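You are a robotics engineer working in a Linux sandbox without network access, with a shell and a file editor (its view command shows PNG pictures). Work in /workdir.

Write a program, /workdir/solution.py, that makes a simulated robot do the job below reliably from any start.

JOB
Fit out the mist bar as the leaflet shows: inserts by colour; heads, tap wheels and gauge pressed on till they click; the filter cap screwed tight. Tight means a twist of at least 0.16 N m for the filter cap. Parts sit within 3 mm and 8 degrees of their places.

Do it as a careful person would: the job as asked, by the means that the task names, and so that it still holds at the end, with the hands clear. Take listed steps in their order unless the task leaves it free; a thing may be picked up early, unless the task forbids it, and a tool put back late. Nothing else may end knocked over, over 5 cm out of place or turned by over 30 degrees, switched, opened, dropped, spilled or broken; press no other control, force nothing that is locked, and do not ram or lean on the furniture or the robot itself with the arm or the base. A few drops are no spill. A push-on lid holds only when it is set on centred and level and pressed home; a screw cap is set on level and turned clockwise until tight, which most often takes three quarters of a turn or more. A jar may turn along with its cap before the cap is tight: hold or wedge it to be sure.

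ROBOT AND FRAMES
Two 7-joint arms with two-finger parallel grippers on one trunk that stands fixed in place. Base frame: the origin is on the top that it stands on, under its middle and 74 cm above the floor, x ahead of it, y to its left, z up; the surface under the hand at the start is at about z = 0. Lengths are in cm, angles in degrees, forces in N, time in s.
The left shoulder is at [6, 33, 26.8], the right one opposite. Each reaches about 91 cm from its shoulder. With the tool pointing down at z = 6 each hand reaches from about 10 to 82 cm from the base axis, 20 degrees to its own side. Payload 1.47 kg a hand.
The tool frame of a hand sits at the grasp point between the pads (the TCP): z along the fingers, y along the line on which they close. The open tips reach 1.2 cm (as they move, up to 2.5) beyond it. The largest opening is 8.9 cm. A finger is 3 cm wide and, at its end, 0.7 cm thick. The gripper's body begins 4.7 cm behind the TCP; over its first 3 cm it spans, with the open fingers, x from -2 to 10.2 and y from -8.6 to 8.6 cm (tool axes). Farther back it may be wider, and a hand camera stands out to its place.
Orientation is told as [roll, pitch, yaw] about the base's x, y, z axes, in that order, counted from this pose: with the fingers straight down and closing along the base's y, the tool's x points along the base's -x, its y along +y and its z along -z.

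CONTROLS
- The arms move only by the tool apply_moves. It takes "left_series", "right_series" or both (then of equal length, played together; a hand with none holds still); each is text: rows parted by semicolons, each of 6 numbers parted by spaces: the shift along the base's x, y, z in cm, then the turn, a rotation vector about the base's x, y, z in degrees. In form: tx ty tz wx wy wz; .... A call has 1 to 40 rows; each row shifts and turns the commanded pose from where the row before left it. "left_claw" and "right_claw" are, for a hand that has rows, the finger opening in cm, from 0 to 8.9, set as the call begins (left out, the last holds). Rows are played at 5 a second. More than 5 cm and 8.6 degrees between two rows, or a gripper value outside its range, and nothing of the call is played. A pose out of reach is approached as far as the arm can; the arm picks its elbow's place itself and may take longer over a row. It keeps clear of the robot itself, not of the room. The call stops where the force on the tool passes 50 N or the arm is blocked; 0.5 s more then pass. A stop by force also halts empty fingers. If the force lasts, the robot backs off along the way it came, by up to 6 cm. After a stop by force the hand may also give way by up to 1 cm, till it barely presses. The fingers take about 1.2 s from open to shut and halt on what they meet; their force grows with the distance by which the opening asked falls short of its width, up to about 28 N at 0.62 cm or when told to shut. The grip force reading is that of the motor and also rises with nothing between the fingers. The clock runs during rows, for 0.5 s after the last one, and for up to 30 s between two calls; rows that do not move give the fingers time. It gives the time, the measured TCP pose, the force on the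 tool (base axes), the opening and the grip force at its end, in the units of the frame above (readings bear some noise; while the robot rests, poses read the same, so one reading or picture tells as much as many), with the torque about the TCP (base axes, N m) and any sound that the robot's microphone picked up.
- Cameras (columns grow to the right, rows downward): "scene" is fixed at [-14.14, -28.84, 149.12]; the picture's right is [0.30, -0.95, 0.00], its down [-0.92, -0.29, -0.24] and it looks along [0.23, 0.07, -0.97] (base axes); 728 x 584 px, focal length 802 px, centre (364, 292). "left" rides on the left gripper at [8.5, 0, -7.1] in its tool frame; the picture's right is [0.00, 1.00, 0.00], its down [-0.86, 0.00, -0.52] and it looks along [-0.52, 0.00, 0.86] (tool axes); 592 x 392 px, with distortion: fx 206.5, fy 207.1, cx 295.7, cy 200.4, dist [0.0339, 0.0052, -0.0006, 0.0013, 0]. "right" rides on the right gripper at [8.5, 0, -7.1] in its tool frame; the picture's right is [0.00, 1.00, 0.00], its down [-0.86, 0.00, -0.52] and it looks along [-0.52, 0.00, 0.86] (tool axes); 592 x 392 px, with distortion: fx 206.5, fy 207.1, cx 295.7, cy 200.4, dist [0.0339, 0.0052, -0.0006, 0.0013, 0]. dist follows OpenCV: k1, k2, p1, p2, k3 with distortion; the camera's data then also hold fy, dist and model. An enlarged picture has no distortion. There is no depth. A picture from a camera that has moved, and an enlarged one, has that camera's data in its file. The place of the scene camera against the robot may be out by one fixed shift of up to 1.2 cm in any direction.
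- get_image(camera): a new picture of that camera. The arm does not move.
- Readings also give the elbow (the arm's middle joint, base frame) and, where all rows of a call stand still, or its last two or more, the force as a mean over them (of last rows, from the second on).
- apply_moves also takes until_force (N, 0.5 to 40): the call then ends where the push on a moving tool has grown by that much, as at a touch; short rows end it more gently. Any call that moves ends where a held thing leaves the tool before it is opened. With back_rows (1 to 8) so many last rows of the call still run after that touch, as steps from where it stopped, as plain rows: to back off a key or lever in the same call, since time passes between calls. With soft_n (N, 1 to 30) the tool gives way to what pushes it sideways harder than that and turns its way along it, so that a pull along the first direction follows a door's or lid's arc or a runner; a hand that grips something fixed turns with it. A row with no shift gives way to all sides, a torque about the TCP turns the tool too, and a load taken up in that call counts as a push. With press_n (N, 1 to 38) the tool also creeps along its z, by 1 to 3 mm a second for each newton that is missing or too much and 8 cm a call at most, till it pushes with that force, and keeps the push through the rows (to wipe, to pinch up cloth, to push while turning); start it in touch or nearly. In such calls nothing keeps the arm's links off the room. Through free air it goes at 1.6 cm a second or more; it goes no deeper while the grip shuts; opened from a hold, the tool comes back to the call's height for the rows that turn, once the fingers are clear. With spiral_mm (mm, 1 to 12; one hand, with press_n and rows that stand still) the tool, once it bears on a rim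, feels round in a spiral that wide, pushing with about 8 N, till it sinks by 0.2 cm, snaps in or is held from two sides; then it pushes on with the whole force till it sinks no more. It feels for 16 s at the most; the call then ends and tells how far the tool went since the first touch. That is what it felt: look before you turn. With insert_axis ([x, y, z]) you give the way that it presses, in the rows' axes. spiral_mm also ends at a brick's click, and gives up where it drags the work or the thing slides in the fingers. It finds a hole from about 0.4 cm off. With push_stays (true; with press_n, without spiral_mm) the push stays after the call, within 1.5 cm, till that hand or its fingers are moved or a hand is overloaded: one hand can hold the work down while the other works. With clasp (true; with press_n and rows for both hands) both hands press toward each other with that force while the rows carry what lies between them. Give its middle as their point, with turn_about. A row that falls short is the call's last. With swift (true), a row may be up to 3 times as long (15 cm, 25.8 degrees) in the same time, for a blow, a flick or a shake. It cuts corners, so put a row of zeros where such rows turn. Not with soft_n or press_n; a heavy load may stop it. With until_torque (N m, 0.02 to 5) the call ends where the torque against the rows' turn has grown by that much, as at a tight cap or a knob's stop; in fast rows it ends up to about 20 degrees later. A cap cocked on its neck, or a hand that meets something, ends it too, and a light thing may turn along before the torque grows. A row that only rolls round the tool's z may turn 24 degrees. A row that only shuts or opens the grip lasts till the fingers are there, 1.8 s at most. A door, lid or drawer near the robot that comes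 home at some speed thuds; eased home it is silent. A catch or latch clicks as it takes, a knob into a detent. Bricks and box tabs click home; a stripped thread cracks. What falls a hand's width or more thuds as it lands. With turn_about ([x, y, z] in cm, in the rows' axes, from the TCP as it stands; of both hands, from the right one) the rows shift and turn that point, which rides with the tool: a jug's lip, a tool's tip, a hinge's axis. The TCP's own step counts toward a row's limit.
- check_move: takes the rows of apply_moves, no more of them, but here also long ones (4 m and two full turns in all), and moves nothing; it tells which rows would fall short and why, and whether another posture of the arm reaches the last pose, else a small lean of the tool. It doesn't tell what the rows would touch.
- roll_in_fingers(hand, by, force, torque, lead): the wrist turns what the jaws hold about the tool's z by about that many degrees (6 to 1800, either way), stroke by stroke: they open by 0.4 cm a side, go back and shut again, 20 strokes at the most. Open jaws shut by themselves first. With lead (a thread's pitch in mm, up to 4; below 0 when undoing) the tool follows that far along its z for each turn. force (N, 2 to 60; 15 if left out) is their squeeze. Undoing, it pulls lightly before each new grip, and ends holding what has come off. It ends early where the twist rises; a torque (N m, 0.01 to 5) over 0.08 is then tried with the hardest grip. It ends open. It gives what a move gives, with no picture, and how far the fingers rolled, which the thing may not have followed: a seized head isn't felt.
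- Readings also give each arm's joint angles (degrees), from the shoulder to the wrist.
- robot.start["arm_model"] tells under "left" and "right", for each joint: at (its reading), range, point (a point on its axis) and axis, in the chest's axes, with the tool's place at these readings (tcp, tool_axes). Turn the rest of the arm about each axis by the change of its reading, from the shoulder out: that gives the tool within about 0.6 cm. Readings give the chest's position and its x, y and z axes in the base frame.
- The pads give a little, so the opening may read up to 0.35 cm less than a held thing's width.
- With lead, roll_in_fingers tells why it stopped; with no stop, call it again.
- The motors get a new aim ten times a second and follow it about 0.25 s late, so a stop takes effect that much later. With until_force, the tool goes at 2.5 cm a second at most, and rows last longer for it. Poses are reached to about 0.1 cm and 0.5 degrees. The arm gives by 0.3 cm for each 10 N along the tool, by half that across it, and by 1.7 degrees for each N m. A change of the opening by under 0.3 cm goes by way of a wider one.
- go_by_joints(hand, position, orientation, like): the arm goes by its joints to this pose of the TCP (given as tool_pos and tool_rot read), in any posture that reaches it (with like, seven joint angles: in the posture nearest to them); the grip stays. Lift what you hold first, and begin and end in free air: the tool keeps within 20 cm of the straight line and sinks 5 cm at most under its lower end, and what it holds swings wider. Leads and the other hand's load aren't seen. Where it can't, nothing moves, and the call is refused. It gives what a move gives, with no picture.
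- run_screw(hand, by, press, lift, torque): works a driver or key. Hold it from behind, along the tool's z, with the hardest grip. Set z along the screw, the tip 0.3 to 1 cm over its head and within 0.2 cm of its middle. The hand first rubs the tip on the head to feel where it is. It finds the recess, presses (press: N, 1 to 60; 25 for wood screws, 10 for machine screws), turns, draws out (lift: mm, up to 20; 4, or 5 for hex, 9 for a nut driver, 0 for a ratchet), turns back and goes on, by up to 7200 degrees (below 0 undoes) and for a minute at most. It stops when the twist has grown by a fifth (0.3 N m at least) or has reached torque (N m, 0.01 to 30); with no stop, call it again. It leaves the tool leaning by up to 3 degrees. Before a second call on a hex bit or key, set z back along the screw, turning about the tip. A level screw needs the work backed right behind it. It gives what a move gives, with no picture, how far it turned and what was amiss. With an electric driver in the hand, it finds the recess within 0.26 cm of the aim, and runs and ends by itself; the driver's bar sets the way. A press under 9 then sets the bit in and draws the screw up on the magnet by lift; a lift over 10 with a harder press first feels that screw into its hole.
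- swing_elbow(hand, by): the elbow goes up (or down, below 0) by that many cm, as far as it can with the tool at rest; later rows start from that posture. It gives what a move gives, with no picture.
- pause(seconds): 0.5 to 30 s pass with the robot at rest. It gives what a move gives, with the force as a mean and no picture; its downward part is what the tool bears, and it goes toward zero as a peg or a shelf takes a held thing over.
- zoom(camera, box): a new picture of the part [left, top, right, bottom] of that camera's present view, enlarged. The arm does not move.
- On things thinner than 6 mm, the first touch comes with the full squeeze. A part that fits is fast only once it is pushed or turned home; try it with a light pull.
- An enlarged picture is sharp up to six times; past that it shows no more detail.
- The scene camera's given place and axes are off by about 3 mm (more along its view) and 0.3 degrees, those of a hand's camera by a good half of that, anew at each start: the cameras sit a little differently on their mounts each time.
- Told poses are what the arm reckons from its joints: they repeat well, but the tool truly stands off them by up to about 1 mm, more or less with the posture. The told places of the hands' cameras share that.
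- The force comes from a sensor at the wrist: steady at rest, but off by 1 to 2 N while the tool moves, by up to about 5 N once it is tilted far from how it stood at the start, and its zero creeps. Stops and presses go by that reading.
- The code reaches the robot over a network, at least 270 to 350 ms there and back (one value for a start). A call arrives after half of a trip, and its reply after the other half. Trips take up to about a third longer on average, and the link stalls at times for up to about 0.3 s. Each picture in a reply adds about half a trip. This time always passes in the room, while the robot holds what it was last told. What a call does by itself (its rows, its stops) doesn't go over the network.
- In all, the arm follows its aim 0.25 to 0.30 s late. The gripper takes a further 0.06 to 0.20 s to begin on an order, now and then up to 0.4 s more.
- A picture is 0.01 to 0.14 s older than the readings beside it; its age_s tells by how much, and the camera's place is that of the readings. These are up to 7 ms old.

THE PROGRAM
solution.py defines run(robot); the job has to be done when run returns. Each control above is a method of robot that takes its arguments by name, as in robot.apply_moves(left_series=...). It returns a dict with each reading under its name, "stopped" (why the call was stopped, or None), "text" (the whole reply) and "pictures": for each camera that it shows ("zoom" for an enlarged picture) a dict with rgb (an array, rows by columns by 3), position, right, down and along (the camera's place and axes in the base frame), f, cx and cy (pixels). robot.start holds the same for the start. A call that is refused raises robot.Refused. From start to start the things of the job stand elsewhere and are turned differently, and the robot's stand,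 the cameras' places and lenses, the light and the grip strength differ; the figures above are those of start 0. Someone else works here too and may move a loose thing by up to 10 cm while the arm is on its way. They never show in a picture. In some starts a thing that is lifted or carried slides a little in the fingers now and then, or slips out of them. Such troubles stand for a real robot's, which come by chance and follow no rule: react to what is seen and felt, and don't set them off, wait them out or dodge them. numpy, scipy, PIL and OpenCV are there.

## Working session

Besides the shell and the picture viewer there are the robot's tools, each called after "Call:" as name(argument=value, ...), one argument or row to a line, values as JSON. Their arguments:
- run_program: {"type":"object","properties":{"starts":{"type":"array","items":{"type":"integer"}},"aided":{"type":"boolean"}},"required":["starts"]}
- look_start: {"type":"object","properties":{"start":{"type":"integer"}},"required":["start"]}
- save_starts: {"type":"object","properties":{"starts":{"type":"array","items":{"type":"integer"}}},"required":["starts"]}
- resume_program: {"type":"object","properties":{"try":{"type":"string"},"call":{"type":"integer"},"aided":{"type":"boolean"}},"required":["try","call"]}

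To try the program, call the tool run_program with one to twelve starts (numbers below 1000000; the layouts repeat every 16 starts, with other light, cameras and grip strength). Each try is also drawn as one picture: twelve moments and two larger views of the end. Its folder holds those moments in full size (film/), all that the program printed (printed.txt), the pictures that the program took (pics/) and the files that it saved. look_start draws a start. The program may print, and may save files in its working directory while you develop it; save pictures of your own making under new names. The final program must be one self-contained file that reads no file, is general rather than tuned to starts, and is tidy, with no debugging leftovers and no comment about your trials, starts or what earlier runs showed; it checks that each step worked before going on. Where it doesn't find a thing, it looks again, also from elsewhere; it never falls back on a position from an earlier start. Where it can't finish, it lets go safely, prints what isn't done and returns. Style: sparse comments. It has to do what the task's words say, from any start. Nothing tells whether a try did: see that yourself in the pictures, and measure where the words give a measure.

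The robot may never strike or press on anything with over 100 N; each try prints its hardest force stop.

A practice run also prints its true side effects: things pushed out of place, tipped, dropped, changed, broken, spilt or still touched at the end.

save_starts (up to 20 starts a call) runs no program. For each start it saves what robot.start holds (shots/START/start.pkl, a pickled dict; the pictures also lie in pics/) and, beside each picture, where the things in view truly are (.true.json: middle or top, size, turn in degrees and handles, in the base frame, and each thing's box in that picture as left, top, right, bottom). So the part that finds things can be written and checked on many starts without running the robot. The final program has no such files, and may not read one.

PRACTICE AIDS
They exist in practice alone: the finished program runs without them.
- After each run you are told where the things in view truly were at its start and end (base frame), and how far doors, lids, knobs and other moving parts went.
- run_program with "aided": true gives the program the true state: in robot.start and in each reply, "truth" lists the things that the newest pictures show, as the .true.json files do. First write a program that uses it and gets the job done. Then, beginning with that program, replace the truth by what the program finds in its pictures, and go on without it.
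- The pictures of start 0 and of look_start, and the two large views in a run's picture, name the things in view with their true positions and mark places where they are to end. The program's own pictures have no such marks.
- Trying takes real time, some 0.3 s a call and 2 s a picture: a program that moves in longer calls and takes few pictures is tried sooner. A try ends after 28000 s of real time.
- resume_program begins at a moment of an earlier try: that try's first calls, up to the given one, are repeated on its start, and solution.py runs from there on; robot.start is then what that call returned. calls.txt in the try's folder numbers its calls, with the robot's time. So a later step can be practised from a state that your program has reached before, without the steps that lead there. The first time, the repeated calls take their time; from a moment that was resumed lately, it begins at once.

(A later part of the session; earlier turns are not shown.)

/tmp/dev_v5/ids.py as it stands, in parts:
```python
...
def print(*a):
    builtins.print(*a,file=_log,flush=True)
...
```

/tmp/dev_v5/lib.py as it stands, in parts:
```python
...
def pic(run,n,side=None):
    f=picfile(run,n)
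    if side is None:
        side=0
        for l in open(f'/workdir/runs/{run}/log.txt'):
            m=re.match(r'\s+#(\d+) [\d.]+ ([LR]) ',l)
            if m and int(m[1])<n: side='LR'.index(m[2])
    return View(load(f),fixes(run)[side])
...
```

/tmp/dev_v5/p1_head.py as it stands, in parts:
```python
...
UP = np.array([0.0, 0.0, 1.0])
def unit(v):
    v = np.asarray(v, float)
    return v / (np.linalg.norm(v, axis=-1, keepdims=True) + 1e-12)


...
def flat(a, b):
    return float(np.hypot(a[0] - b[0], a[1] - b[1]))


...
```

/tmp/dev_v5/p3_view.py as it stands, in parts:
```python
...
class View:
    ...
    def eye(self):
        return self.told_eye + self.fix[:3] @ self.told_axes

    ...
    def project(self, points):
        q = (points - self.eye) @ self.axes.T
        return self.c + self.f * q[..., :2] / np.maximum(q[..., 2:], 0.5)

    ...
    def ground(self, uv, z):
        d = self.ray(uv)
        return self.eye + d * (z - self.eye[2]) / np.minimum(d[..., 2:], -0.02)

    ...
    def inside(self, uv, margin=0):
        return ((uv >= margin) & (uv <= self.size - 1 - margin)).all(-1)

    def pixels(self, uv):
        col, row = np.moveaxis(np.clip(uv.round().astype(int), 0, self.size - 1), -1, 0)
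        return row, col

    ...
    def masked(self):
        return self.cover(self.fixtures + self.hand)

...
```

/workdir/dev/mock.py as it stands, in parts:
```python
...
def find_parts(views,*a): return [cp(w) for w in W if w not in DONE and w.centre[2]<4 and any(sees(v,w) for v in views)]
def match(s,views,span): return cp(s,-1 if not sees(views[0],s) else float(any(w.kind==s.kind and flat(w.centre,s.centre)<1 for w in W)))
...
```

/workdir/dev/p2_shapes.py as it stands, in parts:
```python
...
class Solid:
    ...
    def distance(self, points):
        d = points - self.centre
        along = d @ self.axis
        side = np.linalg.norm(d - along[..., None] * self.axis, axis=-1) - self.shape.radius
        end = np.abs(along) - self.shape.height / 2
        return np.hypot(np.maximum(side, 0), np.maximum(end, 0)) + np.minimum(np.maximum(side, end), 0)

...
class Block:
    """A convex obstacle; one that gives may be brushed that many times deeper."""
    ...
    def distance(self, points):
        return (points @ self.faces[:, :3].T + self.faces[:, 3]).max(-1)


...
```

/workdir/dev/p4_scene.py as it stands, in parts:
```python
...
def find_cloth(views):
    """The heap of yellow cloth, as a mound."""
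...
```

Call:
run_program(
  starts=[74,77,72,64,66,67,70,76,79,78],
)

```text
start 74: the program ran to its end; ended at 1482 s after 831 calls; force stops 0; side effects: none; picture: runs/022_start74/film.png
truly, at the start (base frame, cm): mist bar middle [36.4, -3.9, 2.8], turned -89.0 degrees; red flow insert middle [24.8, -40.6, 2.4], turned -118.0 degrees; blue flow insert middle [26.9, -27.6, 2.4], turned -147.0 degrees; yellow flow insert middle [26.3, -21.4, 1.5], turned 161.0 degrees; blue flow insert middle [23.8, -49.5, 1.5], turned -172.0 degrees; red flow insert middle [26.5, -36.5, 2.4], turned -113.0 degrees; filter screen middle [5.2, 19.0, 2.1], turned -175.0 degrees; mist head middle [19.9, -5.6, 2.7], turned -70.0 degrees; tap wheel middle [26.9, 10.8, 0.9], turned -8.0 degrees; mist head middle [48.7, -45.9, 2.7], turned 155.0 degrees; tap wheel middle [19.0, 4.3, 0.9], turned 161.0 degrees; mist head middle [52.6, -34.6, 2.7], turned 92.0 degrees; tap wheel middle [38.3, 36.4, 1.8], turned -2.0 degrees; mist head middle [21.2, -31.6, 3.6], turned 65.0 degrees; tap wheel middle [46.8, 23.5, 0.9], turned 9.0 degrees; mist head middle [17.2, -19.2, 2.7], turned -66.0 degrees
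truly, at the end (base frame, cm): mist bar middle [36.3, -3.9, 2.8], turned -89.0 degrees; blue flow insert middle [23.8, -49.5, 1.5], turned -172.0 degrees; mist head middle [38.0, -13.5, 5.7], turned -102.0 degrees; tap wheel middle [33.6, -13.6, 3.9], turned -77.0 degrees; mist head middle [48.7, -45.9, 2.7], turned 155.0 degrees; tap wheel middle [33.7, -18.0, 3.9], turned 137.0 degrees; mist head middle [37.8, -0.3, 5.7], turned -72.0 degrees; tap wheel middle [33.4, -0.4, 3.9], turned -53.0 degrees; mist head middle [37.9, -9.1, 5.7], turned 76.0 degrees; tap wheel middle [33.5, -4.8, 3.9], turned -38.0 degrees; mist head middle [38.1, -17.9, 5.7], turned -116.0 degrees; tap wheel middle [33.5, -9.2, 3.9], turned -21.0 degrees; filter cap middle [35.5, 10.1, 6.2], turned 175.0 degrees; pressure gauge middle [35.6, 4.7, 4.4], turned 30.0 degrees; yellow painting shirt middle [33.9, -58.0, 3.3], its own corners (two of the hem, then the upper outer ends) [[25.5, -58.9, 0.2], [32.5, -57.6, 0.1], [38.4, -67.7, 0.1], [27.9, -50.6, 0.1]], the middle of its top edge [42.7, -60.6, 0.2], 21% lying open; mist head board middle [31.5, -36.5, 0.5], turned -90.0 degrees
no blue insert is to be found
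no blue insert is to be found
Not done: the blue insert 13.2 cm along the bar from the first socket
Not done: the head 13.2 cm along the bar from the first socket

start 77: the program ran to its end; ended at 944 s after 456 calls; force stops 0; side effects: none; picture: runs/022_start77/film.png
truly, at the start (base frame, cm): mist bar middle [42.3, 10.4, 2.8], turned -95.0 degrees; red flow insert middle [30.5, -20.2, 2.4], turned 9.0 degrees; blue flow insert middle [37.3, -13.1, 2.4], turned -115.0 degrees; yellow flow insert middle [32.3, -10.0, 1.5], turned -131.0 degrees; blue flow insert middle [29.2, -30.5, 2.4], turned -119.0 degrees; red flow insert middle [35.3, -20.1, 2.4], turned -5.0 degrees; filter screen middle [31.3, 26.3, 2.1], turned 98.0 degrees; mist head middle [54.5, -24.5, 1.4], turned -95.0 degrees; tap wheel middle [51.9, 38.3, 1.2], turned 87.0 degrees; mist head middle [28.6, 1.8, 2.7], turned -61.0 degrees; tap wheel middle [16.8, 19.8, 0.9], turned -87.0 degrees; tap wheel middle [17.7, 35.3, 0.9], turned 15.0 degrees; mist head middle [22.5, 0.0, 2.7], turned 93.0 degrees; tap wheel middle [18.7, 40.5, 0.9], turned -122.0 degrees; mist head middle [25.0, -11.7, 3.6], turned -63.0 degrees; tap wheel middle [29.0, 37.5, 1.8], turned -44.0 degrees
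truly, at the end (base frame, cm): mist bar middle [42.3, 10.4, 2.8], turned -95.0 degrees; blue flow insert middle [43.0, 0.8, 4.5], turned -108.0 degrees; yellow flow insert middle [43.4, 5.1, 4.5], turned -132.0 degrees; filter screen middle [43.0, 24.4, 5.1], turned 93.0 degrees; mist head middle [44.2, 13.9, 5.7], turned -139.0 degrees; tap wheel middle [39.8, 14.3, 3.9], turned -120.0 degrees; mist head middle [42.6, -3.7, 5.7], turned -43.0 degrees; tap wheel middle [38.2, -3.2, 3.9], turned -57.0 degrees; mist head middle [43.8, 9.5, 5.7], turned 158.0 degrees; tap wheel middle [39.4, 9.9, 3.9], turned 29.0 degrees; mist head middle [43.0, 0.7, 5.7], turned 70.0 degrees; tap wheel middle [39.0, 5.5, 3.9], turned -158.0 degrees; mist head middle [43.4, 5.2, 5.8], turned -74.0 degrees; tap wheel middle [38.6, 1.1, 3.9], turned -107.0 degrees; filter cap middle [43.0, 24.4, 6.2], turned -85.0 degrees; pressure gauge middle [42.5, 19.1, 4.4], turned -107.0 degrees

start 72: the program ran to its end; ended at 950 s after 445 calls; force stops 0; side effects: none; picture: runs/022_start72/film.png
truly, at the start (base frame, cm): mist bar middle [41.8, 0.5, 2.8], turned -89.0 degrees; red flow insert middle [14.8, -34.8, 1.5], turned -4.0 degrees; blue flow insert middle [32.1, -9.4, 1.5], turned 4.0 degrees; yellow flow insert middle [25.5, -28.8, 2.4], turned 85.0 degrees; blue flow insert middle [26.5, -45.3, 1.5], turned 24.0 degrees; red flow insert middle [32.0, -30.8, 2.4], turned -70.0 degrees; filter screen middle [21.0, 7.1, 2.1], turned -3.0 degrees; mist head middle [30.3, -37.8, 3.6], turned -112.0 degrees; tap wheel middle [38.2, 48.6, 0.9], turned -115.0 degrees; mist head middle [22.7, -1.1, 2.7], turned 114.0 degrees; tap wheel middle [47.0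, 41.2, 1.8], turned -6.0 degrees; mist head middle [27.6, -7.1, 2.7], turned -132.0 degrees; tap wheel middle [17.8, 42.7, 0.9], turned -35.0 degrees; mist head middle [19.8, -23.5, 2.7], turned 179.0 degrees; tap wheel middle [38.7, 37.5, 1.8], turned -82.0 degrees; mist head middle [12.7, -25.4, 2.7], turned -146.0 degrees
truly, at the end (base frame, cm): mist bar middle [41.7, 0.5, 2.8], turned -89.0 degrees; blue flow insert middle [43.3, -9.0, 4.5], turned -37.0 degrees; filter screen middle [41.0, 14.5, 5.1], turned 28.0 degrees; mist head middle [43.2, 4.2, 5.7], turned -54.0 degrees; tap wheel middle [38.8, -0.3, 3.9], turned 174.0 degrees; mist head middle [43.3, -9.0, 5.7], turned 90.0 degrees; tap wheel middle [38.9, -4.7, 3.9], turned -61.0 degrees; mist head middle [43.4, -13.4, 5.7], turned -151.0 degrees; tap wheel middle [38.8, 4.1, 3.9], turned -136.0 degrees; mist head middle [43.3, -4.6, 5.8], turned 162.0 degrees; tap wheel middle [38.9, -9.1, 3.9], turned -146.0 degrees; mist head middle [43.2, -0.2, 5.7], turned -165.0 degrees; tap wheel middle [39.0, -13.5, 3.9], turned 57.0 degrees; filter cap middle [41.0, 14.5, 6.2], turned 172.0 degrees; pressure gauge middle [41.0, 9.1, 4.4], turned -94.0 degrees; yellow painting shirt middle [38.9, -53.0, 3.3], its own corners (two of the hem, then the upper outer ends) [[30.5, -54.0, 0.2], [37.5, -52.6, 0.1], [43.4, -62.8, 0.1], [32.9, -45.6, 0.1]], the middle of its top edge [47.6, -55.6, 0.2], 21% lying open
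the head is not where it should be

start 64: the program ran to its end; ended at 1029 s after 508 calls; force stops 0; side effects: none; picture: runs/022_start64/film.png
truly, at the start (base frame, cm): mist bar middle [38.8, -9.2, 2.8], turned -97.0 degrees; red flow insert middle [14.0, -45.0, 1.5], turned 55.0 degrees; blue flow insert middle [35.6, -37.2, 2.4], turned -95.0 degrees; yellow flow insert middle [20.8, -20.5, 1.5], turned 127.0 degrees; blue flow insert middle [15.2, -49.8, 1.5], turned 44.0 degrees; red flow insert middle [35.9, -46.0, 2.4], turned -55.0 degrees; filter screen middle [12.5, 25.8, 2.1], turned 40.0 degrees; mist head middle [56.4, -50.1, 1.4], turned -140.0 degrees; tap wheel middle [31.2, 34.8, 0.9], turned -14.0 degrees; mist head middle [46.5, -33.0, 3.6], turned -150.0 degrees; tap wheel middle [36.4, 22.0, 1.8], turned 41.0 degrees; mist head middle [30.2, -45.6, 3.6], turned -17.0 degrees; tap wheel middle [24.7, -9.2, 0.9], turned -120.0 degrees; mist head middle [19.4, -15.6, 2.7], turned 15.0 degrees; tap wheel middle [45.1, 20.1, 1.8], turned -22.0 degrees; tap wheel middle [11.8, 2.9, 0.9], turned -175.0 degrees
truly, at the end (base frame, cm): mist bar middle [38.8, -9.2, 2.8], turned -97.0 degrees; blue flow insert middle [39.2, -18.9, 4.5], turned -64.0 degrees; yellow flow insert middle [39.7, -14.5, 4.5], turned 109.0 degrees; red flow insert middle [38.6, -23.3, 4.5], turned -18.0 degrees; filter screen middle [39.9, 4.7, 5.1], turned 37.0 degrees; mist head middle [40.7, -5.8, 5.7], turned -69.0 degrees; tap wheel middle [36.4, -5.3, 3.9], turned -40.0 degrees; mist head middle [38.6, -23.3, 5.7], turned -128.0 degrees; tap wheel middle [35.8, -9.6, 3.9], turned 54.0 degrees; mist head middle [39.7, -14.5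, 5.7], turned 34.0 degrees; tap wheel middle [34.2, -22.7, 3.9], turned -149.0 degrees; mist head middle [39.1, -18.9, 5.7], turned -20.0 degrees; tap wheel middle [35.3, -14.0, 3.9], turned -53.0 degrees; mist head middle [40.2, -10.2, 5.7], turned 112.0 degrees; tap wheel middle [34.8, -18.4, 3.9], turned -164.0 degrees; filter cap middle [39.9, 4.8, 6.2], turned -157.0 degrees
the head is not where it should be
the head is not where it should be
the cap does not rest as it seemed to

start 66: the program ran to its end; ended at 976 s after 444 calls; force stops 0; side effects: none; picture: runs/022_start66/film.png
truly, at the start (base frame, cm): mist bar middle [42.8, 8.2, 2.8], turned -91.0 degrees; blue flow insert middle [29.3, -18.8, 2.4], turned 159.0 degrees; blue flow insert middle [24.1, -30.5, 2.4], turned 66.0 degrees; red flow insert middle [33.1, -21.5, 2.4], turned -90.0 degrees; filter screen middle [17.6, 34.9, 2.1], turned -133.0 degrees; mist head middle [46.4, -20.5, 3.6], turned 152.0 degrees; tap wheel middle [22.4, 26.5, 0.9], turned 35.0 degrees; mist head middle [36.6, -28.7, 3.6], turned 32.0 degrees; tap wheel middle [37.1, 47.6, 1.8], turned -78.0 degrees; tap wheel middle [36.5, 40.1, 1.8], turned -158.0 degrees; mist head middle [21.6, 2.2, 2.7], turned -135.0 degrees; tap wheel middle [29.5, 57.7, 0.9], turned 163.0 degrees; mist head middle [33.1, -12.6, 3.6], turned 159.0 degrees; tap wheel middle [17.2, 46.3, 0.9], turned -117.0 degrees; filter cap middle [28.6, 14.7, 1.6], turned 55.0 degrees; pressure gauge middle [30.7, 6.6, 1.4], turned 30.0 degrees
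truly, at the end (base frame, cm): mist bar middle [42.7, 8.2, 2.8], turned -91.0 degrees; filter screen middle [42.3, 22.1, 5.1], turned 178.0 degrees; mist head middle [44.1, -1.4, 5.7], turned 179.0 degrees; tap wheel middle [39.7, -5.8, 3.9], turned -3.0 degrees; mist head middle [44.2, 7.4, 5.8], turned 70.0 degrees; tap wheel middle [39.8, 3.0, 3.9], turned -134.0 degrees; mist head middle [44.3, 11.8, 5.7], turned -77.0 degrees; tap wheel middle [39.7, -1.4, 3.9], turned 142.0 degrees; mist head middle [44.2, 3.0, 5.7], turned -117.0 degrees; tap wheel middle [39.9, 11.8, 3.9], turned 86.0 degrees; mist head middle [44.1, -5.8, 5.8], turned 150.0 degrees; tap wheel middle [39.8, 7.4, 3.9], turned 147.0 degrees; filter cap middle [42.3, 22.2, 6.2], turned 85.0 degrees; pressure gauge middle [42.2, 16.8, 4.4], turned 1.0 degrees; yellow painting shirt middle [38.9, -43.0, 3.3], its own corners (two of the hem, then the upper outer ends) [[30.5, -44.0, 0.2], [37.5, -42.6, 0.1], [43.4, -52.8, 0.1], [32.9, -35.6, 0.1]], the middle of its top edge [47.6, -45.6, 0.2], 21% lying open; filter and tap board middle [36.5, 41.5, 0.5], turned -90.0 degrees
the wheel is not where it should be
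the right arm has no way to the bar

start 67: the program ran to its end; ended at 1024 s after 479 calls; force stops 0; side effects: none; picture: runs/022_start67/film.png
truly, at the start (base frame, cm): mist bar middle [40.0, 5.0, 2.8], turned -90.0 degrees; red flow insert middle [26.7, -29.6, 2.4], turned -132.0 degrees; blue flow insert middle [32.9, -15.1, 1.5], turned 28.0 degrees; yellow flow insert middle [13.0, -18.7, 1.5], turned 72.0 degrees; blue flow insert middle [17.7, -33.0, 1.5], turned -150.0 degrees; red flow insert middle [37.0, -30.6, 2.4], turned -171.0 degrees; filter screen middle [48.9, 23.3, 2.1], turned -3.0 degrees; mist head middle [27.9, -39.2, 1.4], turned 1.0 degrees; tap wheel middle [30.4, 13.9, 0.9], turned 22.0 degrees; mist head middle [21.1, 10.7, 2.7], turned -173.0 degrees; tap wheel middle [49.2, 42.5, 1.8], turned -75.0 degrees; mist head middle [24.3, 4.5, 2.7], turned -101.0 degrees; tap wheel middle [32.9, 40.8, 1.8], turned -100.0 degrees; mist head middle [27.9, -18.5, 3.6], turned 66.0 degrees; tap wheel middle [56.7, 26.2, 0.9], turned 46.0 degrees; mist head middle [29.6, -2.8, 2.7], turned 154.0 degrees
truly, at the end (base frame, cm): mist bar middle [40.0, 5.0, 2.8], turned -90.0 degrees; blue flow insert middle [41.4, -4.5, 4.5], turned 40.0 degrees; filter screen middle [39.4, 19.0, 5.1], turned -21.0 degrees; mist head middle [41.5, 8.6, 5.7], turned -43.0 degrees; tap wheel middle [37.1, -9.0, 3.9], turned 14.0 degrees; mist head middle [41.5, -0.2, 5.7], turned -163.0 degrees; tap wheel middle [37.1, 8.6, 3.9], turned -133.0 degrees; mist head middle [41.5, -4.7, 5.8], turned -88.0 degrees; tap wheel middle [37.1, 4.2, 3.9], turned -164.0 degrees; mist head middle [41.5, 4.2, 5.7], turned 78.0 degrees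; tap wheel middle [37.1, -0.2, 3.9], turned 0.0 degrees; mist head middle [41.5, -9.0, 5.7], turned 133.0 degrees; tap wheel middle [37.1, -4.6, 3.9], turned -63.0 degrees; filter cap middle [39.4, 19.0, 6.2], turned -88.0 degrees; pressure gauge middle [39.4, 13.6, 4.4], turned 166.0 degrees; yellow painting shirt middle [38.9, -48.0, 3.2], its own corners (two of the hem, then the upper outer ends) [[30.5, -49.0, 0.2], [37.5, -47.6, 0.1], [43.4, -57.8, 0.1], [32.9, -40.6, 0.1]], the middle of its top edge [47.6, -50.6, 0.2], 21% lying open
the wheel is not where it should be
the head is not where it should be

start 70: the program ran to its end; ended at 934 s after 429 calls; force stops 0; side effects: none; picture: runs/022_start70/film.png
truly, at the start (base frame, cm): mist bar middle [40.0, -10.0, 2.8], turned -90.0 degrees; red flow insert middle [23.8, -39.8, 2.4], turned -157.0 degrees; blue flow insert middle [23.4, -13.5, 1.5], turned 102.0 degrees; yellow flow insert middle [24.8, -25.8, 1.5], turned 127.0 degrees; blue flow insert middle [26.5, -43.2, 2.4], turned -74.0 degrees; red flow insert middle [34.5, -38.7, 2.4], turned -104.0 degrees; filter screen middle [48.5, -7.4, 2.1], turned -64.0 degrees; mist head middle [19.9, -27.3, 2.7], turned 132.0 degrees; tap wheel middle [46.8, 31.9, 1.3], turned -63.0 degrees; mist head middle [23.5, -17.4, 2.7], turned 175.0 degrees; tap wheel middle [38.5, 38.0, 0.9], turned -109.0 degrees; mist head middle [29.8, -17.0, 2.7], turned 133.0 degrees; tap wheel middle [29.8, -2.4, 0.9], turned -10.0 degrees; mist head middle [34.5, -34.0, 3.6], turned -93.0 degrees; tap wheel middle [27.8, 13.7, 1.8], turned -174.0 degrees; mist head middle [41.8, -47.2, 3.6], turned 149.0 degrees
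truly, at the end (base frame, cm): mist bar middle [40.0, -9.9, 2.8], turned -90.0 degrees; filter screen middle [39.3, 4.1, 5.1], turned -20.0 degrees; mist head middle [41.5, -10.7, 5.7], turned 139.0 degrees; tap wheel middle [37.1, -10.7, 3.9], turned -64.0 degrees; mist head middle [41.5, -15.1, 5.7], turned 163.0 degrees; tap wheel middle [37.1, -6.3, 3.9], turned -163.0 degrees; mist head middle [41.5, -19.5, 5.7], turned 84.0 degrees; tap wheel middle [37.1, -23.9, 3.9], turned -47.0 degrees; mist head middle [41.5, -23.9, 5.7], turned -75.0 degrees; tap wheel middle [37.1, -19.5, 3.9], turned 167.0 degrees; mist head middle [41.5, -6.3, 5.7], turned -160.0 degrees; tap wheel middle [37.1, -15.1, 3.9], turned 121.0 degrees; filter cap middle [39.4, 4.1, 6.2], turned -32.0 degrees; pressure gauge middle [39.4, -1.3, 4.4], turned 64.0 degrees; yellow painting shirt middle [38.9, -63.0, 3.3], its own corners (two of the hem, then the upper outer ends) [[30.5, -63.9, 0.2], [37.5, -62.6, 0.1], [43.4, -72.7, 0.1], [32.9, -55.6, 0.1]], the middle of its top edge [47.7, -65.6, 0.2], 21% lying open; mist head board middle [36.5, -41.5, 0.5], turned -90.0 degrees

start 76: the program ran to its end; ended at 1091 s after 677 calls; force stops 0; side effects: none; picture: runs/022_start76/film.png
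truly, at the start (base frame, cm): mist bar middle [39.3, 9.5, 2.8], turned -86.0 degrees; red flow insert middle [7.1, -11.7, 1.5], turned -8.0 degrees; blue flow insert middle [33.2, -13.3, 2.4], turned 22.0 degrees; yellow flow insert middle [22.3, -10.5, 1.5], turned -126.0 degrees; blue flow insert middle [27.4, -25.5, 2.4], turned -117.0 degrees; red flow insert middle [33.1, -21.5, 2.4], turned -90.0 degrees; filter screen middle [65.6, 28.7, 2.1], turned 64.0 degrees; mist head middle [60.0, -22.8, 2.7], turned 178.0 degrees; tap wheel middle [28.0, 22.4, 0.9], turned -108.0 degrees; mist head middle [48.0, -19.2, 3.6], turned 124.0 degrees; mist head middle [13.5, -23.2, 2.7], turned 159.0 degrees; tap wheel middle [26.8, 54.4, 0.9], turned 24.0 degrees; mist head middle [24.0, 3.7, 2.7], turned -135.0 degrees; tap wheel middle [31.9, 37.7, 1.8], turned 96.0 degrees; mist head middle [15.4, -13.6, 2.7], turned -64.0 degrees; tap wheel middle [26.8, 40.3, 1.8], turned 17.0 degrees
truly, at the end (base frame, cm): mist bar middle [39.3, 9.5, 2.8], turned -86.0 degrees; filter screen middle [37.7, 23.4, 5.1], turned 59.0 degrees; mist head middle [40.8, 8.8, 5.7], turned -128.0 degrees; tap wheel middle [37.4, -4.7, 3.9], turned -91.0 degrees; mist head middle [41.8, -4.4, 5.8], turned 140.0 degrees; tap wheel middle [36.5, 8.5, 3.9], turned 80.0 degrees; mist head middle [40.5, 13.2, 5.7], turned 140.0 degrees; tap wheel middle [36.1, 12.9, 3.9], turned 8.0 degrees; mist head middle [41.5, 0.0, 5.7], turned -117.0 degrees; tap wheel middle [37.1, -0.3, 3.9], turned 46.0 degrees; mist head middle [41.2, 4.4, 5.7], turned -26.0 degrees; tap wheel middle [36.8, 4.1, 3.9], turned -42.0 degrees; filter cap middle [37.7, 23.4, 6.2], turned 156.0 degrees; pressure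 gauge middle [38.1, 18.0, 4.4], turned 158.0 degrees; yellow painting shirt middle [38.9, -43.0, 3.3], its own corners (two of the hem, then the upper outer ends) [[30.5, -43.9, 0.2], [37.5, -42.6, 0.1], [43.4, -52.7, 0.1], [32.9, -35.6, 0.1]], the middle of its top edge [47.6, -45.6, 0.2], 21% lying open; filter and tap board middle [37.0, 39.6, 0.5], turned -92.0 degrees
the wheel is not where it should be
the right arm has no way to the bar
the red insert has turned in the fingers
the red insert is not where it should be
the left arm fell short of its pose
the red insert is not where it should be

start 79: the program ran to its end; ended at 934 s after 452 calls; force stops 0; side effects: none; picture: runs/022_start79/film.png
truly, at the start (base frame, cm): mist bar middle [38.1, -11.1, 2.8], turned -84.0 degrees; red flow insert middle [27.1, -43.9, 2.4], turned 11.0 degrees; blue flow insert middle [28.9, -34.2, 2.4], turned 118.0 degrees; yellow flow insert middle [23.5, -32.9, 2.4], turned 35.0 degrees; blue flow insert middle [16.1, -50.5, 1.5], turned 130.0 degrees; red flow insert middle [31.2, -46.6, 2.4], turned -123.0 degrees; filter screen middle [25.0, -7.6, 2.1], turned -133.0 degrees; mist head middle [23.0, -26.9, 2.7], turned 69.0 degrees; tap wheel middle [25.0, 6.1, 0.9], turned -73.0 degrees; mist head middle [38.0, -36.4, 3.6], turned -119.0 degrees; tap wheel middle [33.0, 37.7, 0.9], turned -176.0 degrees; mist head middle [35.4, -41.9, 3.6], turned -110.0 degrees; mist head middle [47.7, -51.0, 3.6], turned 156.0 degrees; tap wheel middle [45.9, 30.2, 1.8], turned 46.0 degrees; mist head middle [54.1, -45.8, 1.4], turned -89.0 degrees; tap wheel middle [21.4, -0.2, 0.9], turned 110.0 degrees
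truly, at the end (base frame, cm): mist bar middle [38.1, -11.1, 2.8], turned -84.0 degrees; filter screen middle [36.0, 2.8, 5.1], turned -135.0 degrees; mist head middle [40.1, -16.1, 5.7], turned 70.0 degrees; tap wheel middle [36.2, -20.9, 3.9], turned -71.0 degrees; mist head middle [41.1, -24.8, 5.7], turned -106.0 degrees; tap wheel middle [34.8, -7.8, 3.9], turned 120.0 degrees; mist head middle [40.6, -20.4, 5.7], turned -72.0 degrees; tap wheel middle [35.3, -12.2, 3.9], turned -54.0 degrees; mist head middle [39.7, -11.7, 5.7], turned -145.0 degrees; tap wheel middle [35.8, -16.5, 3.9], turned -18.0 degrees; mist head middle [39.2, -7.3, 5.7], turned -133.0 degrees; tap wheel middle [36.7, -25.3, 3.9], turned 108.0 degrees; filter cap middle [36.0, 2.8, 6.2], turned -127.0 degrees; pressure gauge middle [36.5, -2.6, 4.4], turned -137.0 degrees; yellow painting shirt middle [38.9, -63.0, 3.3], its own corners (two of the hem, then the upper outer ends) [[30.5, -63.9, 0.2], [37.5, -62.6, 0.1], [43.4, -72.7, 0.1], [32.9, -55.6, 0.1]], the middle of its top edge [47.7, -65.6, 0.2], 21% lying open; mist head board middle [36.5, -41.5, 0.5], turned -90.0 degrees

start 78: the program ran to its end; ended at 1070 s after 505 calls; force stops 0; side effects: none; picture: runs/022_start78/film.png
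truly, at the start (base frame, cm): mist bar middle [42.0, -4.7, 2.8], turned -86.0 degrees; red flow insert middle [29.1, -37.4, 2.4], turned -45.0 degrees; blue flow insert middle [25.6, -14.6, 1.5], turned -67.0 degrees; blue flow insert middle [18.7, -35.5, 1.5], turned 158.0 degrees; red flow insert middle [33.1, -36.5, 2.4], turned -90.0 degrees; filter screen middle [27.1, -10.2, 2.1], turned 47.0 degrees; mist head middle [30.7, -27.4, 3.6], turned 110.0 degrees; tap wheel middle [16.3, 30.7, 0.9], turned 96.0 degrees; mist head middle [53.1, -40.6, 1.4], turned 89.0 degrees; tap wheel middle [26.8, 22.8, 1.8], turned -90.0 degrees; mist head middle [16.3, -40.5, 2.7], turned -17.0 degrees; tap wheel middle [57.8, 21.6, 0.9], turned -56.0 degrees; mist head middle [12.6, -48.4, 2.7], turned -114.0 degrees; tap wheel middle [32.1, -2.3, 0.9], turned 90.0 degrees; mist head middle [54.4, -36.3, 1.4], turned 93.0 degrees; tap wheel middle [36.7, 22.9, 1.8], turned 65.0 degrees
truly, at the end (base frame, cm): mist bar middle [42.0, -4.7, 2.8], turned -86.0 degrees; blue flow insert middle [44.3, -14.2, 4.5], turned -92.0 degrees; filter screen middle [40.4, 9.2, 5.1], turned -10.0 degrees; mist head middle [44.5, -18.6, 5.7], turned 115.0 degrees; tap wheel middle [38.8, -1.3, 3.9], turned 39.0 degrees; mist head middle [43.2, -1.0, 5.7], turned 17.0 degrees; tap wheel middle [39.5, -10.1, 3.9], turned -120.0 degrees; mist head middle [44.2, -14.2, 5.7], turned 39.0 degrees; tap wheel middle [39.2, -5.7, 3.9], turned -99.0 degrees; mist head middle [43.9, -9.8, 5.7], turned -42.0 degrees; tap wheel middle [40.1, -18.9, 3.9], turned 58.0 degrees; mist head middle [43.6, -5.4, 5.7], turned 82.0 degrees; tap wheel middle [39.8, -14.5, 3.9], turned 26.0 degrees; filter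 cap middle [40.4, 9.2, 6.2], turned 64.0 degrees; pressure gauge middle [40.8, 3.8, 4.4], turned -54.0 degrees; yellow painting shirt middle [38.9, -58.0, 3.3], its own corners (two of the hem, then the upper outer ends) [[30.5, -58.9, 0.2], [37.5, -57.6, 0.1], [43.4, -67.7, 0.1], [32.9, -50.6, 0.1]], the middle of its top edge [47.7, -60.6, 0.2], 21% lying open
```

```bash
cd /workdir; ls runs | tail -11 | tr '\n' ' '; echo; f=runs/022_start74/log.txt; grep '^survey' $f | cut -c1-1200; grep -n 'blue\|!!\|^search' $f | cut -c1-170 | sed -n 2,20p; for k in 74 77 72 64 66 67 70 76 79 78; do f=runs/022_start$k/log.txt; echo "$k snaps $(grep -c 'heard: snap' $f) torque $(grep -c 'torque asked' $f) other: $(grep -o "heard: [a-z ]*" $f | sort | uniq -c | tr '\n' ' ') last: $(grep '^press' $f | tail -1)"; done
```

```text
021_start62 022_start64 022_start66 022_start67 022_start70 022_start72 022_start74 022_start76 022_start77 022_start78 022_start79 
survey <bar [37.77 -9.02] 0.71> [<wheel [31.44 25.30 1.68] l0.1 h-16 s0.94> <wheel [18.78 4.44 0.25] l0.2 h112 s0.93> <cap [17.65 11.20 1.58] l0.2 h-17 s0.92> <yellow [26.44 -21.44 1.69] l0.5 h20 s0.91> <red [26.63 -36.57 2.36] l0.1 h-144 s0.90> <red [24.93 -40.68 2.32] l0.1 h-96 s0.89> <gauge [30.77 31.97 2.16] l0.3 h-117 s0.89> <wheel [26.84 10.94 0.91] l0.0 h27 s0.89> <screen [5.34 19.26 2.29] l0.7 h32 s0.86> <wheel [46.78 23.54 0.89] l0.1 h-38 s0.79> <wheel [38.24 36.50 1.57] l0.7 h-81 s0.79> <head [17.36 -19.33 2.92] l0.2 h-5 s0.76> <head [21.34 -31.68 3.68] l0.2 h-80 s0.73> <head [48.87 -45.94 2.73] l0.6 h-18 s0.71> <blue [27.04 -27.67 2.46] l0.1 h-149 s0.70> <head [52.64 -34.64 2.80] l0.4 h-9 s0.68> <head [19.67 -5.62 2.08] l0.4 h-154 s0.66> <screen [2.09 20.51 1.69] l90.0 h160 s0.65>] [[-0.14 0.07 -0.08 0.22 -0.30 -0.00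] [0.27 -0.13 0.27 -0.17 -0.00 0.00]]
179:locate <blue [27.01 -27.73 2.01] l0.4 h-100 s0.79> 1 -> <blue [27.03 -27.68 2.40] l0.0 h-56 s0.95>
180:examine  R <blue [27.04 -27.67 2.46] l0.1 h-149 s0.70> 254.18 False -> [<blue [27.03 -27.68 2.40] l0.0 h-56 s0.95> []]
183:locate <blue [27.03 -27.68 2.40] l0.0 h-56 s0.95> 2 -> <blue [27.04 -27.70 2.40] l0.0 h-64 s0.98>
186:pick  <blue [27.03 -27.68 2.40] l0.0 h-56 s0.95> <blue y-4.4> [] -> <right [27.04 -27.70 5.37 254.09 0.00] gap2.8 fin0 e0 room2.14 held[0.00 0.00 2.97]>
190:in_fingers <blue [37.80 -13.36 7.99] l0.1 h91 s0.00> -> <blue [37.96 -13.43 8.00] l0.1 h89 s0.94>
191:measure_held <blue [-0.08 0.16 2.99] l180.0 h119 s0.94> tilt -0.0
199:press  R <blue y-4.4> 3 -> -0.04
200:fit  R <blue y-4.4> -> True
415:!! no blue insert is to be found
848:!! no blue insert is to be found
850:!! Not done: the blue insert 13.2 cm along the bar from the first socket
851:!! Not done: the head 13.2 cm along the bar from the first socket
74 snaps 10 torque 1 other:      10 heard: snap  last: press  L <cap y19.2> 4 -> -0.04
77 snaps 11 torque 1 other:      11 heard: snap  last: press  L <cap y19.2> 4 -> -0.07
72 snaps 11 torque 1 other:      11 heard: snap  last: press  L <cap y19.2> 4 -> -0.08
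64 snaps 11 torque 1 other:      11 heard: snap  last: press  L <cap y19.2> 4 -> -0.06
66 snaps 11 torque 1 other:      11 heard: snap  last: press  L <cap y19.2> 4 -> -0.05
67 snaps 11 torque 1 other:      11 heard: snap  last: press  L <cap y19.2> 4 -> 0.01
70 snaps 11 torque 1 other:      11 heard: snap  last: press  L <cap y19.2> 4 -> 0.01
76 snaps 11 torque 1 other:      11 heard: snap  last: press  L <cap y19.2> 4 -> -0.01
79 snaps 11 torque 1 other:      11 heard: snap  last: press  L <cap y19.2> 4 -> -0.01
78 snaps 11 torque 1 other:      11 heard: snap  last: press  L <cap y19.2> 4 -> 0.00
```

```bash
cd /workdir/dev; python3 t_cl.py 022_start74; cat > t_cl3.py <<'E'
from lib import *
import sys
run=sys.argv[1]
ns=[int(m[1]) for l in open(f'/workdir/runs/{run}/log.txt') for m in [re.match(r'\s+#(\d+) pic',l)] if m]
vs=[pic(run,n) for n in ns[:8]]
for v in vs: v.fix=np.zeros(6)
b=find_cloth(vs)
c=np.array([23.94,-49.45,1.5]); print('distance',b[0].distance(c))
for n in ns[:8]+[n for n in ns if 180<n<330][:14]:
    v=pic(run,n)
    if not v.inside(v.project(c),5): continue
    v.fixtures=b; m=match(Solid('blue',c),[v],0.45).score; f=[p for p in find_parts([v]) if flat(p.centre,c)<2]
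    w=pic(run,n); g=[p for p in find_parts([w]) if flat(p.centre,c)<2]
    print(n,v.eye.round(0),'masked',v.masked[v.pixels(v.project(c))],round(m,2),[(p.kind,round(p.score,2)) for p in f],'without mask',[(p.kind,round(p.score,2)) for p in g])
E
python3 t_cl3.py 022_start74
```

```text
distance 0.0546762199999975
21 [ 36. -59.  46.] masked True 0.53 [] without mask [('blue', np.float64(0.77))]
24 [ 35. -42.  46.] masked True 0.53 [] without mask [('blue', np.float64(0.77))]
```

View /tmp/m.png

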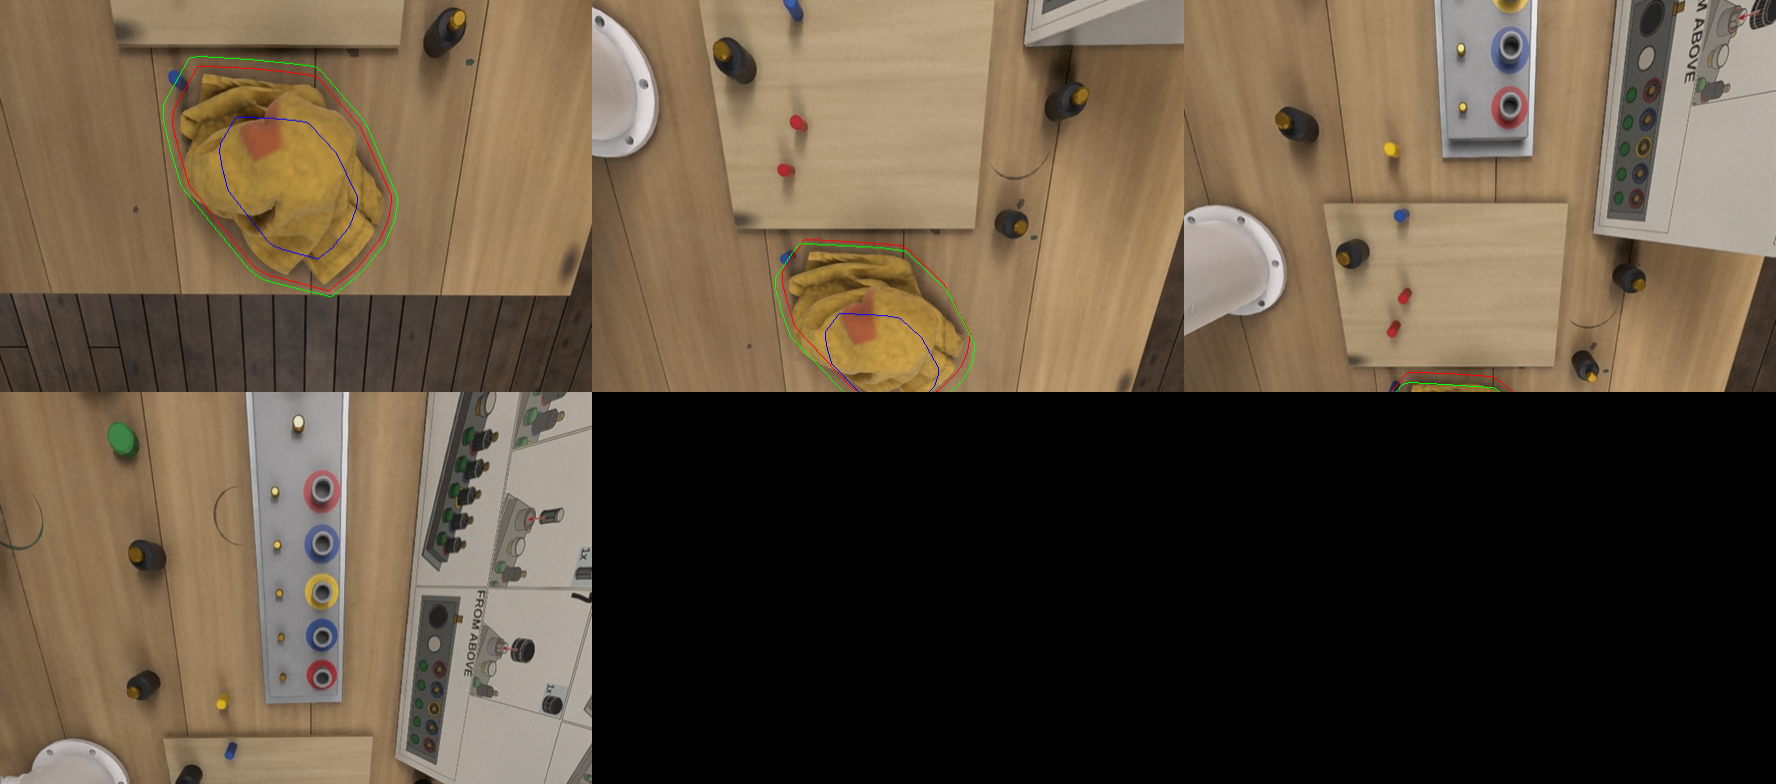

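```bash
cd /workdir/dev; cat > t_cl4.py <<'E'
from lib import *
import sys,time
for run in sys.argv[1:]:
    ns=[int(m[1]) for l in open(f'/workdir/runs/{run}/log.txt') for m in [re.match(r'\s+#(\d+) pic',l)] if m]
    def get():
        vs=[pic(run,n) for n in ns[:8]]
        return vs
    b=find_cloth(get())
    if not b: print(run,'no cloth'); continue
    out=[]
    for mask in (1,0):
        vs=[v for v in get() if v.inside(v.project(b[0].centre*[1,1,0]),-120)]
        for v in vs: v.fixtures=b*mask
        t=time.time(); P=find_parts(vs)
        out.append([(p.kind,int(p.lean),round(float(p.score),2),round(float(b[0].distance(p.centre)),1)) for p in P if b[0].distance(p.centre)<3]+[round(time.time()-t)])
    print(run,len(vs),'mask',out[0],'none',out[1],flush=True)
E
R=$(ls ../runs | grep -E '^0(19|21|22)_'); echo $R | xargs -n7 -P2 python3 t_cl4.py
```

```text
019_start32 3 mask [26] none [29]
019_start47 3 mask [29] none [32]
021_start49 3 mask [19] none [23]
019_start34 4 mask [30] none [37]
021_start52 3 mask [('blue', 0, 0.79, 2.7), 17] none [('blue', 0, 0.8, 2.7), 22]
019_start35 4 mask [('head', 89, 0.88, 1.2), 29] none [('head', 89, 0.86, 1.2), 34]
021_start53 3 mask [('blue', 0, 0.77, 1.7), ('head', 0, 0.56, 1.9), 31] none [('blue', 0, 0.78, 1.7), ('head', 0, 0.4, 1.9), 32]
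019_start38 3 mask [23] none [26]
021_start55 4 mask [33] none [35]
019_start40 4 mask [('blue', 0, 0.76, 1.6), 36] none [('blue', 0, 0.79, 1.6), 41]
021_start56 4 mask [('blue', 0, 0.76, 1.6), 35] none [('blue', 0, 0.76, 1.6), 41]
019_start44 4 mask [25] none [31]
019_start46 3 mask [21] none [23]
021_start57 4 mask [36] none [40]
021_start58 3 mask [('blue', 0, 0.59, 0.4), 21] none [('blue', 0, 0.76, 0.3), ('gauge', 90, 0.36, -2.1), 24]
022_start70 3 mask [25] none [27]
021_start59 4 mask [26] none [31]
022_start72 4 mask [('blue', 0, 0.76, 1.5), 33] none [('blue', 0, 0.78, 1.5), 36]
021_start61 4 mask [('blue', 0, 0.72, 2.8), 21] none [('blue', 0, 0.72, 2.8), 27]
Still running in the background as job /tmp/bash_jobs.1000/15dedc22a0fd (pid 10416).
```

```bash
cat /tmp/bash_jobs.1000/15dedc22a0fd/stdout | tail -n +20; kill -- -$(cat /tmp/bash_jobs.1000/15dedc22a0fd/pid); cd /workdir/dev; cat > t_cl4.py <<'E'
import os; os.environ['OMP_NUM_THREADS']=os.environ['OPENBLAS_NUM_THREADS']='1'
import lib
from lib import *
import sys,time
cv2.setNumThreads(1)
_sp=lib.spots
for run in sys.argv[1:]:
    ns=[int(m[1]) for l in open(f'/workdir/runs/{run}/log.txt') for m in [re.match(r'\s+#(\d+) pic',l)] if m]
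    get=lambda:[pic(run,n) for n in ns[:8]]
    b=find_cloth(get())
    if not b: print(run,'no cloth'); continue
    c=b[0].corners; n=len(c)//3; rim=c[:n]+UP; rim=rim-1.1*unit(rim-rim.mean(0))
    tight=[Block(rim-UP,rim+2*UP,0.5*(rim+rim.mean(0))+8*UP)]
    lib.spots=lambda v,t,r:[uv for uv in _sp(v,t,r) if b[0].distance(v.ground(uv,2))<5]
    out=[]
    for fx in (b,tight,[]):
        vs=[v for v in get() if v.inside(v.project(b[0].centre*[1,1,0]),-120)]
        for v in vs: v.fixtures=fx
        P=find_parts(vs)
        out.append(' '.join(f'{p.kind}/{p.lean:.0f}/s{p.score:.2f}/d{b[0].distance(p.centre):.1f}' for p in P if b[0].distance(p.centre)<3))
    print(run,'| mask',out[0],'| tight',out[1],'| none',out[2],flush=True)
E
R=$(ls ../runs | grep -E '^0(19|21|22)_'); time (echo $R | xargs -n14 -P2 python3 t_cl4.py)
```

```text
022_start74 3 mask [('blue', 0, 0.58, 0.3), 19] none [('blue', 0, 0.77, 0.3), 25]
019_start32 | mask  | tight  | none 
021_start58 | mask blue/0/s0.59/d0.4 | tight blue/0/s0.70/d0.4 | none blue/0/s0.76/d0.3 gauge/90/s0.36/d-2.1
021_start59 | mask  | tight  | none 
019_start34 | mask  | tight  | none 
021_start61 | mask blue/0/s0.72/d2.8 | tight blue/0/s0.72/d2.8 | none blue/0/s0.72/d2.8
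021_start62 | mask  | tight  | none screen/90/s0.37/d-0.1
022_start64 | mask  | tight  | none 
019_start35 | mask head/90/s0.88/d1.2 | tight head/90/s0.88/d1.2 | none head/90/s0.86/d1.2
019_start38 | mask  | tight  | none 
019_start40 | mask blue/0/s0.76/d1.6 | tight blue/0/s0.77/d1.6 | none blue/0/s0.79/d1.6
022_start66 | mask  | tight  | none 
019_start44 | mask  | tight  | none 
019_start46 | mask  | tight  | none 
022_start67 | mask head/90/s0.86/d1.2 | tight head/90/s0.86/d1.2 | none head/90/s0.86/d1.2
019_start47 | mask  | tight  | none 
022_start70 | mask  | tight  | none 
021_start49 | mask  | tight  | none 
022_start72 | mask blue/0/s0.76/d1.5 | tight blue/0/s0.76/d1.5 | none blue/0/s0.78/d1.5
022_start74 | mask blue/0/s0.58/d0.3 | tight blue/0/s0.71/d0.3 | none blue/0/s0.77/d0.3
021_start52 | mask blue/0/s0.79/d2.7 | tight blue/0/s0.79/d2.7 | none blue/0/s0.80/d2.7
022_start76 | mask  | tight  | none 
022_start77 | mask blue/0/s0.72/d2.8 | tight blue/0/s0.72/d2.8 | none blue/0/s0.72/d2.8
021_start53 | mask blue/0/s0.77/d1.7 head/0/s0.56/d1.9 | tight blue/0/s0.76/d1.7 head/0/s0.51/d1.9 | none blue/0/s0.78/d1.7 head/0/s0.40/d1.9
022_start78 | mask  | tight  | none gauge/90/s0.37/d-2.4
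022_start79 | mask  | tight  | none 
021_start55 | mask  | tight  | none 
021_start56 | mask blue/0/s0.76/d1.6 | tight blue/0/s0.75/d1.6 | none blue/0/s0.76/d1.6
021_start57 | mask  | tight  | none 
real	1m55.165s
user	3m22.574s
sys	0m2.080s
```

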